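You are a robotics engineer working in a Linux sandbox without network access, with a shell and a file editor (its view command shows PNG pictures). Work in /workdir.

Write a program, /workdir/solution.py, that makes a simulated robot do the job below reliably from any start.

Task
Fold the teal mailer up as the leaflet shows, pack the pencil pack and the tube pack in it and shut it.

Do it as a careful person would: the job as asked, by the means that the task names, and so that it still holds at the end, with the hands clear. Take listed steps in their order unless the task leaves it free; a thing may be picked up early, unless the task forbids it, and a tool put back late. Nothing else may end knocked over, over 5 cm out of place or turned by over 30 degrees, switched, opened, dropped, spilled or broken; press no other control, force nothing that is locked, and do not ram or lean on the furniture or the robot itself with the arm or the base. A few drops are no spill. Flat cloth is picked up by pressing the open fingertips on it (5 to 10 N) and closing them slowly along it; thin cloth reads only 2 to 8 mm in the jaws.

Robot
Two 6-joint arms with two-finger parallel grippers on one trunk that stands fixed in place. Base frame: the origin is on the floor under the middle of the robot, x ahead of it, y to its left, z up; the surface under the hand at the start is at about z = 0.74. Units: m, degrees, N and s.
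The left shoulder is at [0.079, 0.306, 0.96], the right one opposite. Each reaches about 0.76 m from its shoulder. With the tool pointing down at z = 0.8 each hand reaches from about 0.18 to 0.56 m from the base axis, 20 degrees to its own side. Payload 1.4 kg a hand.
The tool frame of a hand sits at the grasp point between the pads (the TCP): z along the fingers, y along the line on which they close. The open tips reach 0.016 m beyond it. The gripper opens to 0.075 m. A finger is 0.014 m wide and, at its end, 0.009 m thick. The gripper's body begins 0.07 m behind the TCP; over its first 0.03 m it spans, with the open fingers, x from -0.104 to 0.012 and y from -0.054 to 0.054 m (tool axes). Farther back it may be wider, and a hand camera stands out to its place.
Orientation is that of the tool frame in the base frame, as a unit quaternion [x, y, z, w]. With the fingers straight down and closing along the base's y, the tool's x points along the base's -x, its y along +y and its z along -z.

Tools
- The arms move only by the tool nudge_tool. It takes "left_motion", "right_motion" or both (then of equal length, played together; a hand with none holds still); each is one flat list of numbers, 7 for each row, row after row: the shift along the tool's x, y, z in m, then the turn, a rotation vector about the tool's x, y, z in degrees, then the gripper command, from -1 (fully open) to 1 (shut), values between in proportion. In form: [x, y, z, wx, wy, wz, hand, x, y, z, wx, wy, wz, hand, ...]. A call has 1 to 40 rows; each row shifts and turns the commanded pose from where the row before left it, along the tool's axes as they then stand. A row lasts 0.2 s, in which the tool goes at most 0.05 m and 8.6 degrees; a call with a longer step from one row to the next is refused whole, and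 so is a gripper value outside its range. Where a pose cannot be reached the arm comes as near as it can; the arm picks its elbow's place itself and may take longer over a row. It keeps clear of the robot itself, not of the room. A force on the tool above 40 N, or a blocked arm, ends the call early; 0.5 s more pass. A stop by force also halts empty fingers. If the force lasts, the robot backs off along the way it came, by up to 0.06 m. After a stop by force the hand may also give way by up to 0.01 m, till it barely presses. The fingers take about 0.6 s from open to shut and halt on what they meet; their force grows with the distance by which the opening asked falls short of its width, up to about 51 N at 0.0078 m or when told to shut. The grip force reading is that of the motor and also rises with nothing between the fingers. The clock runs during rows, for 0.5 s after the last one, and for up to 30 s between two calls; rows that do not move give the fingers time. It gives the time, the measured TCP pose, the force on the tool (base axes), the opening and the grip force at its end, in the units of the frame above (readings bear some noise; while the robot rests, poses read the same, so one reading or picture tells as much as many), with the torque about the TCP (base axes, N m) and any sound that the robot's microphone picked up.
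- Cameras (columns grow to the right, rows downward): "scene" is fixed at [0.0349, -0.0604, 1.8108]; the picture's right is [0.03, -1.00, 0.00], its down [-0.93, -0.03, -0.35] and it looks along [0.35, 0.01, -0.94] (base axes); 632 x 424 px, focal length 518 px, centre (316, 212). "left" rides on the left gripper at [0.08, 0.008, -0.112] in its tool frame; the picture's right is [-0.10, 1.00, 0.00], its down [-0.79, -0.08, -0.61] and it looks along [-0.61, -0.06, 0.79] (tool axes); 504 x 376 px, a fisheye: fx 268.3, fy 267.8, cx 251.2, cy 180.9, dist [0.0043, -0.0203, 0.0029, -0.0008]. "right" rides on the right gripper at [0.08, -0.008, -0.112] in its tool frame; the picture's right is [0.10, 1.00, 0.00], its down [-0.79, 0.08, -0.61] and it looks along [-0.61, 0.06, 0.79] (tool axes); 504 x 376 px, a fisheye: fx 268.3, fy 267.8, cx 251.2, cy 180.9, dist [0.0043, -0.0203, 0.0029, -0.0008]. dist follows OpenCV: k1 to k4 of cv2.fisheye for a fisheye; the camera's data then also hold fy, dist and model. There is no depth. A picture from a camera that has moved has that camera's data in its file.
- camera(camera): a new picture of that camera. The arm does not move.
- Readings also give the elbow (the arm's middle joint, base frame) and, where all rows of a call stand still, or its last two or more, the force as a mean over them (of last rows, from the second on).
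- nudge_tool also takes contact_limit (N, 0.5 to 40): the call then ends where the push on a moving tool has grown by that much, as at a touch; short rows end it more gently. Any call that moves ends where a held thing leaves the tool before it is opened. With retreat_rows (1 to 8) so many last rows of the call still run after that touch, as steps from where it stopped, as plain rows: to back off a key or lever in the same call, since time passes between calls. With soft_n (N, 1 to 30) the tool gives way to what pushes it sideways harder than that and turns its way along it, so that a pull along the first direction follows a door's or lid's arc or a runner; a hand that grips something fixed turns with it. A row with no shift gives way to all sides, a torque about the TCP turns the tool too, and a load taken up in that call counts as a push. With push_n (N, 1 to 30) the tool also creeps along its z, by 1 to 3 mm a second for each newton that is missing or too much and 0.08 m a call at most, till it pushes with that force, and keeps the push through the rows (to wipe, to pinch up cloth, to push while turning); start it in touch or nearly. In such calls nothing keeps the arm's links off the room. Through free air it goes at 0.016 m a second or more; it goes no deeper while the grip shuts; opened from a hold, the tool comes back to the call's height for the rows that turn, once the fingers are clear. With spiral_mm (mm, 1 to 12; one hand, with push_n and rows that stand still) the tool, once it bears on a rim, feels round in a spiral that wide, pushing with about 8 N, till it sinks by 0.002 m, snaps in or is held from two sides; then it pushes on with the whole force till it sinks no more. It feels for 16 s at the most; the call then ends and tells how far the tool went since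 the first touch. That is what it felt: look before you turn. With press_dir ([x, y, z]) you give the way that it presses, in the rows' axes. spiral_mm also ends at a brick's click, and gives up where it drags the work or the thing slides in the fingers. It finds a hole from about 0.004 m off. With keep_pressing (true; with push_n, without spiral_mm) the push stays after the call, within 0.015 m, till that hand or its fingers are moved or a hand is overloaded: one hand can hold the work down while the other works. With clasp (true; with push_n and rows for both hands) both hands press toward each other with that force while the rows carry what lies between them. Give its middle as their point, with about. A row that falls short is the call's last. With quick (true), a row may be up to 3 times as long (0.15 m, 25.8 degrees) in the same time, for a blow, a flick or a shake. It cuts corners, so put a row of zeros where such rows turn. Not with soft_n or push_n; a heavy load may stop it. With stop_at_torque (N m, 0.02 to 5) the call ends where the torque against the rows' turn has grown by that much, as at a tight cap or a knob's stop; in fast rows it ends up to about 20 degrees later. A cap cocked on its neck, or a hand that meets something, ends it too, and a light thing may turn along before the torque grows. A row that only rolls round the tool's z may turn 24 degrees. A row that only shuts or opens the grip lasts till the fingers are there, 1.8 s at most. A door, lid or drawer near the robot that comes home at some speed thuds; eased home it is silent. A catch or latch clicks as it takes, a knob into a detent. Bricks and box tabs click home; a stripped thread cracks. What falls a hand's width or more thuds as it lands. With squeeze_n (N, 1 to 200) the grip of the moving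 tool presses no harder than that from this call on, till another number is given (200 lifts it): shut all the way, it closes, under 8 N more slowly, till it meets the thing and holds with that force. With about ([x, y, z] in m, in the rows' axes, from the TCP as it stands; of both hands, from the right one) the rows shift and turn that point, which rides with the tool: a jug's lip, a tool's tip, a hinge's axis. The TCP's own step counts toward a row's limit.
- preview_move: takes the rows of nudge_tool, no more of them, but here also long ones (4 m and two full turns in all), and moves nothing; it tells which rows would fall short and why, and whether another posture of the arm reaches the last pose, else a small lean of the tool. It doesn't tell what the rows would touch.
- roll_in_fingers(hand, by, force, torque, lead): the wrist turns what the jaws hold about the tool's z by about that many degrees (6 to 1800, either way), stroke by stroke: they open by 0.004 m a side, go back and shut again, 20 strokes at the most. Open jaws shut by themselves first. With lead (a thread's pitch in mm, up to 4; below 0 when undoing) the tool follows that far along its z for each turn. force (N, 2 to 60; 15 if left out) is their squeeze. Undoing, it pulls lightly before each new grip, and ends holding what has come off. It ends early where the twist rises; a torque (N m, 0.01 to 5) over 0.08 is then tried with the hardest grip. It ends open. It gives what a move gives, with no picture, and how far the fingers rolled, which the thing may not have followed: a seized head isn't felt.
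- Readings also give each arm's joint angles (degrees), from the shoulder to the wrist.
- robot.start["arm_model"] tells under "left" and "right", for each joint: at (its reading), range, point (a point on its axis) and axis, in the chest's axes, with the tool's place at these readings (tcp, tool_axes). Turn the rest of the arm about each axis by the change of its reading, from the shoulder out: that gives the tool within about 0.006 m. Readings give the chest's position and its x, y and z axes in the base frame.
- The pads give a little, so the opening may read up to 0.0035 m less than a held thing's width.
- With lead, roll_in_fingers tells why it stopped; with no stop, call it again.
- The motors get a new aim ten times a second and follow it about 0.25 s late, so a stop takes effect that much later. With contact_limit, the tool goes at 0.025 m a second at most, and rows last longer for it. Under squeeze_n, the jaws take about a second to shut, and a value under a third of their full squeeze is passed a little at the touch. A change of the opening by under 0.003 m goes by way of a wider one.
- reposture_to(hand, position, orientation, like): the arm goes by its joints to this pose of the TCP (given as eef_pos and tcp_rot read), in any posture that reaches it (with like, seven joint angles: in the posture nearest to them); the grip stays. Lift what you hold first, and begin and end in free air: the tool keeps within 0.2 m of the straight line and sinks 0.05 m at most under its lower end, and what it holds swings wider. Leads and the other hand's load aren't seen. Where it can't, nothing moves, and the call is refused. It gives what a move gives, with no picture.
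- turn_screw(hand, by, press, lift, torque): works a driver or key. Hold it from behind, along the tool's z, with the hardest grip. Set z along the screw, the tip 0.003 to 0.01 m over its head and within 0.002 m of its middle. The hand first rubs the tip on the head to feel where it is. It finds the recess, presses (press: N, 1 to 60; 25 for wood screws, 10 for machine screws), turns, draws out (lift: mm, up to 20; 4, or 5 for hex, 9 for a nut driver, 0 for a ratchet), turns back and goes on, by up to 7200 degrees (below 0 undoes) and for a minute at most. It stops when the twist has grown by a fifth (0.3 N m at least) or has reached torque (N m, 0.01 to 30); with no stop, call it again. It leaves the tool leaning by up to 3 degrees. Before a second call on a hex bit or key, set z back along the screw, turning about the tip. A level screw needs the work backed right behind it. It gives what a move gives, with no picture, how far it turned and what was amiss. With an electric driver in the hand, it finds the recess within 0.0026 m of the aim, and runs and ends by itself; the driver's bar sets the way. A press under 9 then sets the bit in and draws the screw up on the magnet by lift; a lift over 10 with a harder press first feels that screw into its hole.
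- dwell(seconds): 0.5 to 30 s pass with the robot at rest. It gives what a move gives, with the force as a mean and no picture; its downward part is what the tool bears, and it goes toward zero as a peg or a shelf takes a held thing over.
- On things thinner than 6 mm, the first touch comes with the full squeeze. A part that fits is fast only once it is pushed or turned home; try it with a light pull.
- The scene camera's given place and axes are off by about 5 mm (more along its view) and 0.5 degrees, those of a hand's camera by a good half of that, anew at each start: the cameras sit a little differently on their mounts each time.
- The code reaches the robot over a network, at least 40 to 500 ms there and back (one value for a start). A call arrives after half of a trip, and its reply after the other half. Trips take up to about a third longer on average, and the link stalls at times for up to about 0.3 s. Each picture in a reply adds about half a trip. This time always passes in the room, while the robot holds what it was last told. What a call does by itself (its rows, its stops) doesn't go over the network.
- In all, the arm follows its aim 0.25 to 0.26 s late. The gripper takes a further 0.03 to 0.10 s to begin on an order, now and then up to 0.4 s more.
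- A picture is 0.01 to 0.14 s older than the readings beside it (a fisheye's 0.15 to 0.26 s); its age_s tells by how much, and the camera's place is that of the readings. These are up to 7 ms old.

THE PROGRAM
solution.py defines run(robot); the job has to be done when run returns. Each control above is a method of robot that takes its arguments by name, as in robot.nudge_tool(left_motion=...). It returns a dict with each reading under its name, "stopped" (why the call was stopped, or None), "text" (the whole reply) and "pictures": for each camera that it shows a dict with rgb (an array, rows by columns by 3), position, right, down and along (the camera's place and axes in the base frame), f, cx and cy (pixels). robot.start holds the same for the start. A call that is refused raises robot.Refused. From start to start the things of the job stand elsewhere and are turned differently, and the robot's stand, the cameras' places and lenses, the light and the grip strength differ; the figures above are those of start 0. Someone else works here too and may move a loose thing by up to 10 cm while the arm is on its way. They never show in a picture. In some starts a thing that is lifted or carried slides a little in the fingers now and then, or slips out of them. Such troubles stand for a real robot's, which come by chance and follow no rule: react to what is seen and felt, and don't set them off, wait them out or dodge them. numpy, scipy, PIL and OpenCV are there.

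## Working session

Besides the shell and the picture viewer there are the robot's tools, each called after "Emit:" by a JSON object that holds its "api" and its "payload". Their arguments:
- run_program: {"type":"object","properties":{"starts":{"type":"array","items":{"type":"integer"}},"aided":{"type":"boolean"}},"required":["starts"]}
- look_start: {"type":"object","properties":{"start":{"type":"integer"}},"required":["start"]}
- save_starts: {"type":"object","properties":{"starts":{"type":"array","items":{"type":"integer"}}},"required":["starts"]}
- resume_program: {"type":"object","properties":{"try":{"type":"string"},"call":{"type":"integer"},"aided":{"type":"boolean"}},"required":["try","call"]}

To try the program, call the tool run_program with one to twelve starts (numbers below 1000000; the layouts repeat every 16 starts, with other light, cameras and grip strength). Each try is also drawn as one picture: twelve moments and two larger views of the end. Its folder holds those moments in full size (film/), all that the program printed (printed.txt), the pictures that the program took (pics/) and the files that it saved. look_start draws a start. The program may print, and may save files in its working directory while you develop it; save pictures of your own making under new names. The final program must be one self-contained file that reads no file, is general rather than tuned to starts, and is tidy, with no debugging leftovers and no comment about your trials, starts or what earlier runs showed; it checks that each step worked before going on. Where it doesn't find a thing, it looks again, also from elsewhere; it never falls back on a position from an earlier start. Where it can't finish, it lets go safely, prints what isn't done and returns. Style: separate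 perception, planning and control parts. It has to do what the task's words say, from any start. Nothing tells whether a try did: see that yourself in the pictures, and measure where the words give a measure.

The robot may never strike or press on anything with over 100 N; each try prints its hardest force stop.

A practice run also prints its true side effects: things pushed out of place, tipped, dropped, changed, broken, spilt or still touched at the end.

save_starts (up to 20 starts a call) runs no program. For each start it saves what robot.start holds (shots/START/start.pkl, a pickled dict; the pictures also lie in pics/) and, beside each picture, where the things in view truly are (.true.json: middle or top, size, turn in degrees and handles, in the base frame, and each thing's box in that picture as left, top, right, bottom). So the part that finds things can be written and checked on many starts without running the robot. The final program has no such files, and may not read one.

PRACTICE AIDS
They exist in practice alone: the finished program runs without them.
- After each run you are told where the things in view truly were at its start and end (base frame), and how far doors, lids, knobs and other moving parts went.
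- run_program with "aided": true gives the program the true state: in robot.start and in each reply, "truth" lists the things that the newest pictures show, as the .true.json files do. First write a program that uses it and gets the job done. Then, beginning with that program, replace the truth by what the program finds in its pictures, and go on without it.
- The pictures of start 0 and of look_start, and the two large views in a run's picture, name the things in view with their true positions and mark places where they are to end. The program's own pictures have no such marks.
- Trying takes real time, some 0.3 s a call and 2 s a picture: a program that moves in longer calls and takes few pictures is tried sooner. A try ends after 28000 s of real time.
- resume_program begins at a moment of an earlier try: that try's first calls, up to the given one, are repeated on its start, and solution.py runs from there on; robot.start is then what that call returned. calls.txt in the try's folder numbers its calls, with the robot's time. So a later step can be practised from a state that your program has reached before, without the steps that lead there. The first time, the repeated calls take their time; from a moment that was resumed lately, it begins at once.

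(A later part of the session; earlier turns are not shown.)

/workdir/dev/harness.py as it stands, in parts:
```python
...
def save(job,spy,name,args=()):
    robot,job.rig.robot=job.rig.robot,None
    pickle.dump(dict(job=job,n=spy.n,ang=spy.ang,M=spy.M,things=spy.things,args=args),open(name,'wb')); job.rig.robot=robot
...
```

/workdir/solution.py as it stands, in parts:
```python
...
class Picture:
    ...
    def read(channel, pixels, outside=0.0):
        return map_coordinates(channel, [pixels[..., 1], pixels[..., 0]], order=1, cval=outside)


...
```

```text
truly, at the start (base frame, m): teal mailer middle [0.317, 0.065, 0.741], turned -131.0 degrees; pencil pack middle [0.396, 0.304, 0.748], turned 31.0 degrees; teal mailer inside top [0.32, 0.063, 0.743], turned -131.0 degrees; tube pack middle [0.466, -0.244, 0.748], turned 23.0 degrees; teal mailer left front ear middle [0.329, 0.198, 0.741], turned to -0.0 degrees (shut 90.0, open 0.0); teal mailer left wall top middle [0.416, 0.178, 0.741], turned to -0.0 degrees (shut 90.0, open 0.0); teal mailer left outer wall middle [0.395, 0.154, 0.741], turned to -0.0 degrees (shut 90.0, open 0.0); teal mailer left inner wall middle [0.437, 0.202, 0.741], turned to -0.0 degrees (shut 90.0, open 0.0); teal mailer right back ear middle [0.306, -0.067, 0.741], turned to 0.0 degrees (shut 90.0, open 0.0); teal mailer right outer wall middle [0.24, -0.023, 0.741], turned to -0.0 degrees (shut 90.0, open 0.0); teal mailer right wall top middle [0.219, -0.047, 0.741], turned to -0.0 degrees (shut 90.0, open 0.0); teal mailer right inner wall middle [0.198, -0.071, 0.741], turned to -0.0 degrees (shut 90.0, open 0.0); teal mailer front wall middle [0.257, 0.118, 0.741], turned to 0.0 degrees (shut 90.0, open 0.0); teal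 mailer left back ear middle [0.448, 0.094, 0.741], turned to 0.0 degrees (shut 90.0, open 0.0); teal mailer right lid wing middle [0.373, -0.114, 0.741], turned to 0.0 degrees (shut 90.0, open 0.0); teal mailer right front ear middle [0.187, 0.037, 0.741], turned to -0.0 degrees (shut 90.0, open 0.0)
truly, at the end (base frame, m): teal mailer middle [0.369, 0.032, 0.741], turned -81.0 degrees; pencil pack middle [0.369, 0.034, 0.751], turned -81.0 degrees; teal mailer inside top [0.373, 0.033, 0.743], turned -81.0 degrees; tube pack middle [0.37, 0.024, 0.768], turned 98.0 degrees; teal mailer left wall top middle [0.356, 0.116, 0.799], turned to 91.1 degrees (shut 90.0, open 0.0); teal mailer left outer wall middle [0.356, 0.119, 0.771], turned to 89.5 degrees (shut 90.0, open 0.0); teal mailer left inner wall middle [0.357, 0.112, 0.771], turned to 88.1 degrees (shut 90.0, open 0.0); teal mailer left lid wing middle [0.359, 0.103, 0.777], turned to 103.3 degrees (shut 90.0, open 0.0); teal mailer right wall top middle [0.382, -0.052, 0.8], turned to 88.3 degrees (shut 90.0, open 0.0); teal mailer right outer wall middle [0.383, -0.056, 0.771], turned to 89.5 degrees (shut 90.0, open 0.0); teal mailer right inner wall middle [0.382, -0.049, 0.772], turned to 91.0 degrees (shut 90.0, open 0.0); teal mailer lid middle [0.369, 0.032, 0.797], turned to 91.3 degrees (shut 90.0, open 0.0); teal mailer front wall middle [0.318, 0.024, 0.77], turned to 89.1 degrees (shut 90.0, open 0.0); teal mailer tuck flap middle [0.321, 0.025, 0.769], turned to 88.2 degrees (shut 90.0, open 0.0); teal mailer back wall middle [0.419, 0.04, 0.771], turned to 91.3 degrees (shut 90.0, open 0.0)
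truly, parts that move: teal mailer left front ear turns from 90 (shut) to 0 (open) degrees: -0 at the start, -11 to 172 on the way, 89.4 at the end; teal mailer left wall top turns from 90 (shut) to 0 (open) degrees: -0 at the start, -0 to 98.2 on the way, 91.1 at the end; teal mailer left outer wall turns from 90 (shut) to 0 (open) degrees: -0 at the start, -0 to 90.5 on the way, 89.5 at the end; teal mailer left inner wall turns from 90 (shut) to 0 (open) degrees: -0 at the start, -0 to 110.3 on the way, 88.1 at the end; teal mailer right back ear turns from 90 (shut) to 0 (open) degrees: 0 at the start, -78.8 to 170.7 on the way, 89.5 at the end; teal mailer right outer wall turns from 90 (shut) to 0 (open) degrees: -0 at the start, -0 to 90.4 on the way, 89.5 at the end; teal mailer right wall top turns from 90 (shut) to 0 (open) degrees: -0 at the start, -0 to 99.3 on the way, 88.3 at the end; teal mailer right inner wall turns from 90 (shut) to 0 (open) degrees: -0 at the start, -0 to 110 on the way, 91 at the end

start 1048: the program ran to its end; ended at 920 s after 344 calls; force stops 0; side effects: none; picture: runs/093_start1048/film.png
truly, at the start (base frame, m): teal mailer middle [0.302, -0.113, 0.741], turned -81.0 degrees; pencil pack middle [0.283, 0.226, 0.748], turned -61.0 degrees; teal mailer inside top [0.306, -0.112, 0.743], turned -81.0 degrees; tube pack middle [0.562, -0.282, 0.748], turned -2.0 degrees; teal mailer left wall top middle [0.278, 0.035, 0.741], turned to -0.0 degrees (shut 90.0, open 0.0); teal mailer left outer wall middle [0.284, 0.003, 0.741], turned to -0.0 degrees (shut 90.0, open 0.0); teal mailer left inner wall middle [0.273, 0.066, 0.741], turned to -0.0 degrees (shut 90.0, open 0.0); teal mailer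 left front ear middle [0.207, -0.019, 0.741], turned to -0.0 degrees (shut 90.0, open 0.0); teal mailer left back ear middle [0.363, 0.006, 0.741], turned to 0.0 degrees (shut 90.0, open 0.0); teal mailer front wall middle [0.223, -0.126, 0.741], turned to 0.0 degrees (shut 90.0, open 0.0); teal mailer back wall middle [0.382, -0.1, 0.741], turned to -0.0 degrees (shut 90.0, open 0.0); teal mailer left lid wing middle [0.444, 0.009, 0.741], turned to 0.0 degrees (shut 90.0, open 0.0); teal mailer lid middle [0.46, -0.088, 0.741], turned to -0.0 degrees (shut 90.0, open 0.0); teal mailer right outer wall middle [0.321, -0.229, 0.741], turned to -0.0 degrees (shut 90.0, open 0.0); teal mailer right front ear middle [0.241, -0.231, 0.741], turned to -0.0 degrees (shut 90.0, open 0.0); teal mailer right back ear middle [0.397, -0.206, 0.741], turned to 0.0 degrees (shut 90.0, open 0.0)
truly, at the end (base frame, m): teal mailer middle [0.409, 0.04, 0.741], turned -81.0 degrees; pencil pack middle [0.409, 0.038, 0.751], turned -81.0 degrees; teal mailer inside top [0.413, 0.04, 0.743], turned -81.0 degrees; tube pack middle [0.412, 0.028, 0.768], turned 98.0 degrees; teal mailer left wall top middle [0.396, 0.124, 0.8], turned to 83.9 degrees (shut 90.0, open 0.0); teal mailer left outer wall middle [0.396, 0.127, 0.771], turned to 89.5 degrees (shut 90.0, open 0.0); teal mailer left inner wall middle [0.397, 0.12, 0.772], turned to 95.4 degrees (shut 90.0, open 0.0); teal mailer left lid wing middle [0.399, 0.111, 0.777], turned to 103.3 degrees (shut 90.0, open 0.0); teal mailer lid middle [0.409, 0.04, 0.797], turned to 91.3 degrees (shut 90.0, open 0.0); teal mailer right wall top middle [0.422, -0.045, 0.799], turned to 92.2 degrees (shut 90.0, open 0.0); teal mailer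 front wall middle [0.358, 0.032, 0.77], turned to 89.1 degrees (shut 90.0, open 0.0); teal mailer tuck flap middle [0.361, 0.032, 0.769], turned to 88.3 degrees (shut 90.0, open 0.0); teal mailer right outer wall middle [0.423, -0.048, 0.771], turned to 89.5 degrees (shut 90.0, open 0.0); teal mailer right inner wall middle [0.422, -0.041, 0.771], turned to 87.0 degrees (shut 90.0, open 0.0); teal mailer right lid wing middle [0.422, -0.034, 0.776], turned to 96.2 degrees (shut 90.0, open 0.0); teal mailer back wall middle [0.459, 0.047, 0.771], turned to 91.3 degrees (shut 90.0, open 0.0)
truly, parts that move: teal mailer left wall top turns from 90 (shut) to 0 (open) degrees: -0 at the start, -0 to 99 on the way, 83.9 at the end; teal mailer left outer wall turns from 90 (shut) to 0 (open) degrees: -0 at the start, -0 to 90.5 on the way, 89.5 at the end; teal mailer left inner wall turns from 90 (shut) to 0 (open) degrees: -0 at the start, -0.1 to 108.8 on the way, 95.4 at the end; teal mailer left front ear turns from 90 (shut) to 0 (open) degrees: -0 at the start, -10.7 to 172 on the way, 89.4 at the end; teal mailer left back ear turns from 90 (shut) to 0 (open) degrees: 0 at the start, -78.8 to 172 on the way, 89.5 at the end; teal mailer front wall turns from 90 (shut) to 0 (open) degrees: 0 at the start, 0 to 143.2 on the way, 89.1 at the end; teal mailer back wall turns from 90 (shut) to 0 (open) degrees: -0 at the start, -0.1 to 163.3 on the way, 91.3 at the end; teal mailer left lid wing turns from 90 (shut) to 0 (open) degrees: 0 at the start, 0 to 172 on the way, 103.3 at the end

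start 1050: the program ran to its end; ended at 827 s after 284 calls; force stops 0; side effects: none; picture: runs/093_start1050/film.png
truly, at the start (base frame, m): teal mailer middle [0.434, 0.146, 0.742], turned -73.0 degrees; pencil pack middle [0.55, 0.419, 0.748], turned 118.0 degrees; teal mailer inside top [0.438, 0.148, 0.743], turned -73.0 degrees; tube pack middle [0.585, -0.052, 0.748], turned -85.0 degrees; teal mailer left inner wall middle [0.383, 0.32, 0.742], turned to 0.0 degrees (shut 90.0, open 0.0); teal mailer left wall top middle [0.392, 0.29, 0.742], turned to 0.0 degrees (shut 90.0, open 0.0); teal mailer left outer wall middle [0.401, 0.259, 0.742], turned to -0.0 degrees (shut 90.0, open 0.0); teal mailer left front ear middle [0.328, 0.227, 0.742], turned to -0.0 degrees (shut 90.0, open 0.0); teal mailer left back ear middle [0.48, 0.272, 0.741], turned to 0.0 degrees (shut 90.0, open 0.0)
truly, at the end (base frame, m): teal mailer middle [0.409, 0.029, 0.741], turned -83.0 degrees; pencil pack middle [0.409, 0.027, 0.751], turned 98.0 degrees; teal mailer inside top [0.413, 0.029, 0.743], turned -83.0 degrees; tube pack middle [0.412, 0.016, 0.768], turned 98.0 degrees; teal mailer left wall top middle [0.398, 0.113, 0.8], turned to 88.3 degrees (shut 90.0, open 0.0); teal mailer left outer wall middle [0.398, 0.116, 0.771], turned to 89.5 degrees (shut 90.0, open 0.0); teal mailer left lid wing middle [0.401, 0.1, 0.777], turned to 103.3 degrees (shut 90.0, open 0.0); teal mailer right wall top middle [0.42, -0.056, 0.799], turned to 91.6 degrees (shut 90.0, open 0.0); teal mailer lid middle [0.409, 0.029, 0.797], turned to 91.2 degrees (shut 90.0, open 0.0); teal mailer right outer wall middle [0.42, -0.059, 0.771], turned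 to 89.5 degrees (shut 90.0, open 0.0); teal mailer right inner wall middle [0.419, -0.052, 0.771], turned to 87.7 degrees (shut 90.0, open 0.0); teal mailer front wall middle [0.357, 0.022, 0.77], turned to 89.1 degrees (shut 90.0, open 0.0); teal mailer tuck flap middle [0.36, 0.022, 0.77], turned to 88.4 degrees (shut 90.0, open 0.0); teal mailer back wall middle [0.459, 0.035, 0.771], turned to 91.3 degrees (shut 90.0, open 0.0)
truly, parts that move: teal mailer left inner wall turns from 90 (shut) to 0 (open) degrees: 0 at the start, 0 to 110.4 on the way, 90.9 at the end; teal mailer left wall top turns from 90 (shut) to 0 (open) degrees: 0 at the start, -0.1 to 99 on the way, 88.3 at the end; teal mailer left outer wall turns from 90 (shut) to 0 (open) degrees: -0 at the start, -0 to 90.5 on the way, 89.5 at the end; teal mailer left front ear turns from 90 (shut) to 0 (open) degrees: -0 at the start, -9.9 to 168.3 on the way, 89.4 at the end; teal mailer left back ear turns from 90 (shut) to 0 (open) degrees: 0 at the start, -71 to 171.9 on the way, 89.4 at the end; teal mailer front wall turns from 90 (shut) to 0 (open) degrees: -0 at the start, -0 to 142.6 on the way, 89.1 at the end; teal mailer back wall turns from 90 (shut) to 0 (open) degrees: 0 at the start, -0.2 to 161.8 on the way, 91.3 at the end; teal mailer left lid wing turns from 90 (shut) to 0 (open) degrees: -0 at the start, -0 to 172 on the way, 103.3 at the end
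```

```bash
cd /workdir; cmp solution.py old/solution_092.py && cmp solution.py runs/093_start1050/solution.py && echo same; cat runs/092_*/printed.txt runs/093_*/printed.txt | cut -c1-170; python - <<'E'
import glob
from PIL import Image, ImageDraw
runs=sorted(glob.glob('runs/093_*'))
S=Image.new('RGB',(4*474,3*318))
for k,r in enumerate(runs):
    im=Image.open(sorted(glob.glob(r+'/film/*.png'))[-1]).convert('RGB').resize((474,318),Image.LANCZOS)
    ImageDraw.Draw(im).text((4,4),r[-4:],fill=(255,255,0)); S.paste(im,(k%4*474,k//4*318))
S.save('tmp/ends_093.png')
E
```

```text
same
Setback while trying to stand the front wall: the tube pack is not in the jaws
Setback while trying to stand the front wall: the tube pack is not in the jaws
Setback while trying to put the tube pack in: the tube pack is not in the jaws
Setback while trying to fold the first side wall: stopped in row 6 (left hand): the held thing left the tool; the commanded pose is now the measured one
Setback while trying to stand the front wall: the left hand fell short: row 1 (row 1: the arm would meet the robot's body; short by 0.009 m and 1.0 degrees)
Setback while trying to put the pencil pack in: the pencil pack is not in the jaws
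```

View /workdir/tmp/ends_093.png

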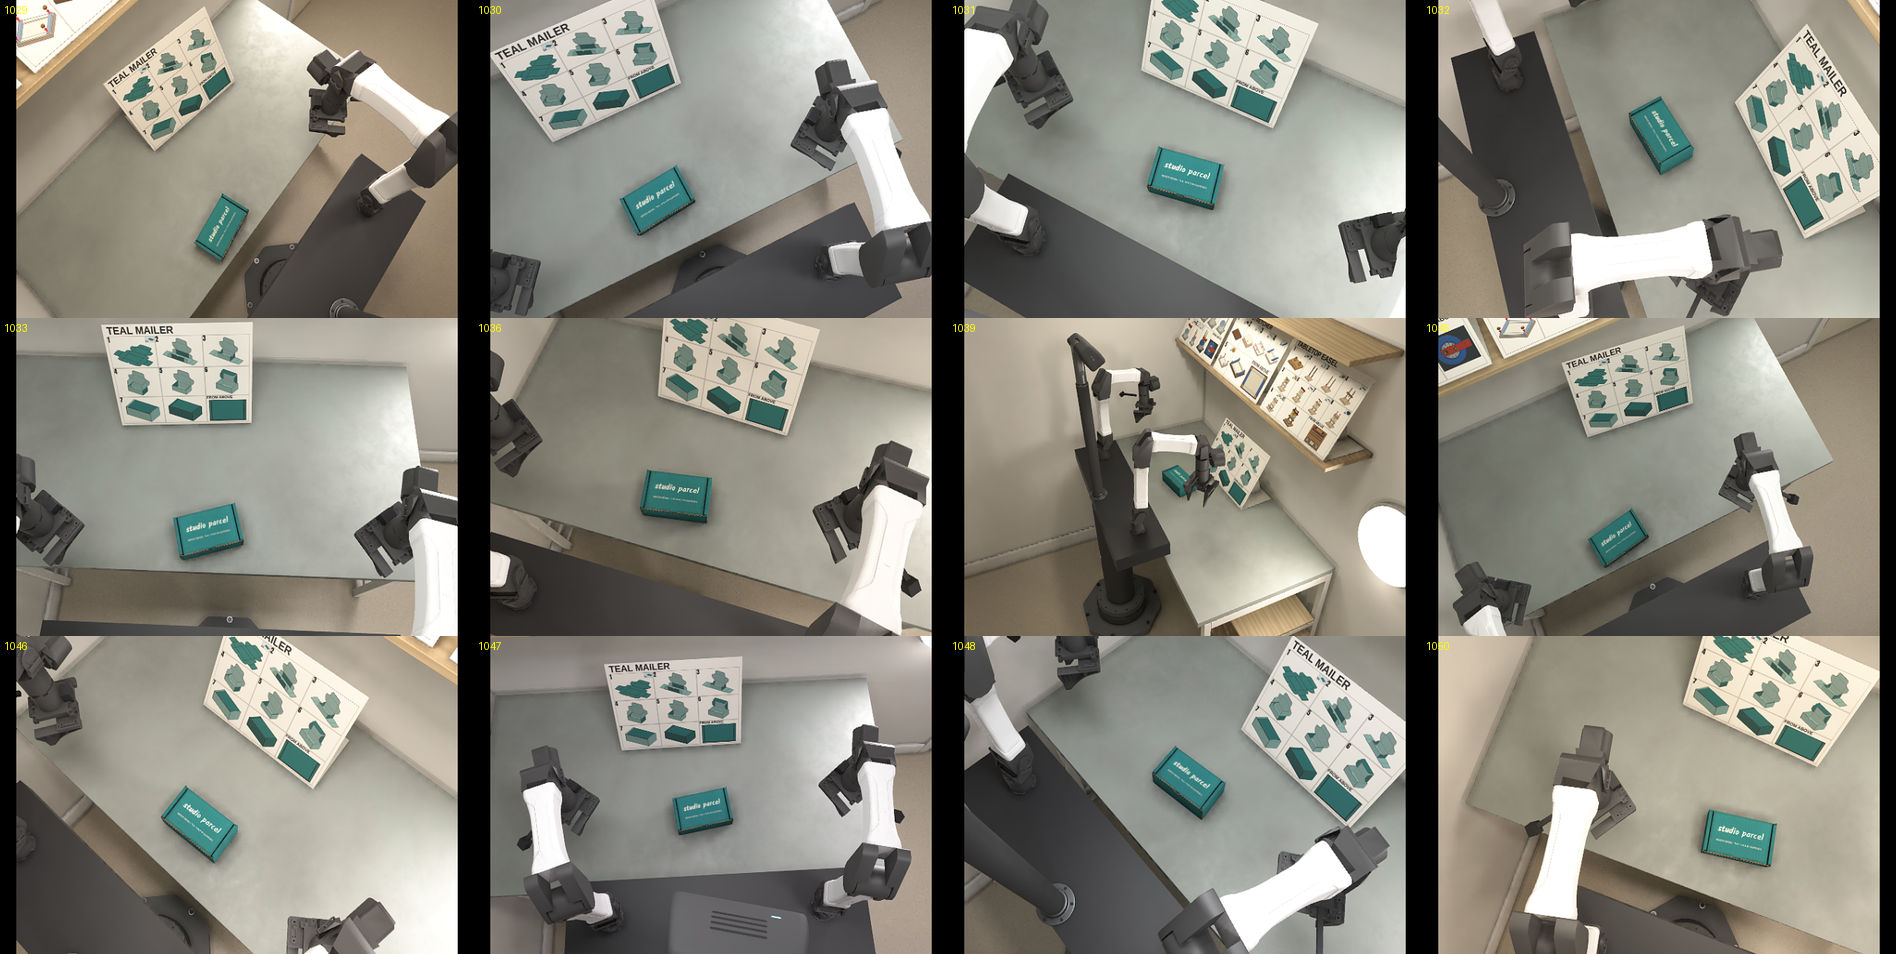

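```bash
cd /workdir && ls -d runs/087* | wc -l; for r in runs/087*; do echo $r $(grep -c "Not done" $r/printed.txt); done | tr '\n' ';'; echo; ls -d runs/00[1-3]*; for r in runs/00[1-2]*; do echo == $r; wc -l $r/calls.txt; head -12 $r/solution.py | cut -c1-140; done; python -c "import ast;ast.parse(open('solution.py').read());print('ok')"; grep -c "truth\|pickle\|/workdir" solution.py
```

```text
12
runs/087_start1001 0;runs/087_start1003 0;runs/087_start1004 0;runs/087_start1005 0;runs/087_start1006 0;runs/087_start1007 0;runs/087_start1008 0;runs/087_start1010 0;runs/087_start1012 0;runs/087_start1013 1;runs/087_start1015 0;runs/087_start1016 0;
runs/002_start4
runs/003_start3
== runs/002_start4
ok
0wc: runs/002_start4/calls.txt: No such file or directory
head: cannot open 'runs/002_start4/solution.py' for reading: No such file or directory
```

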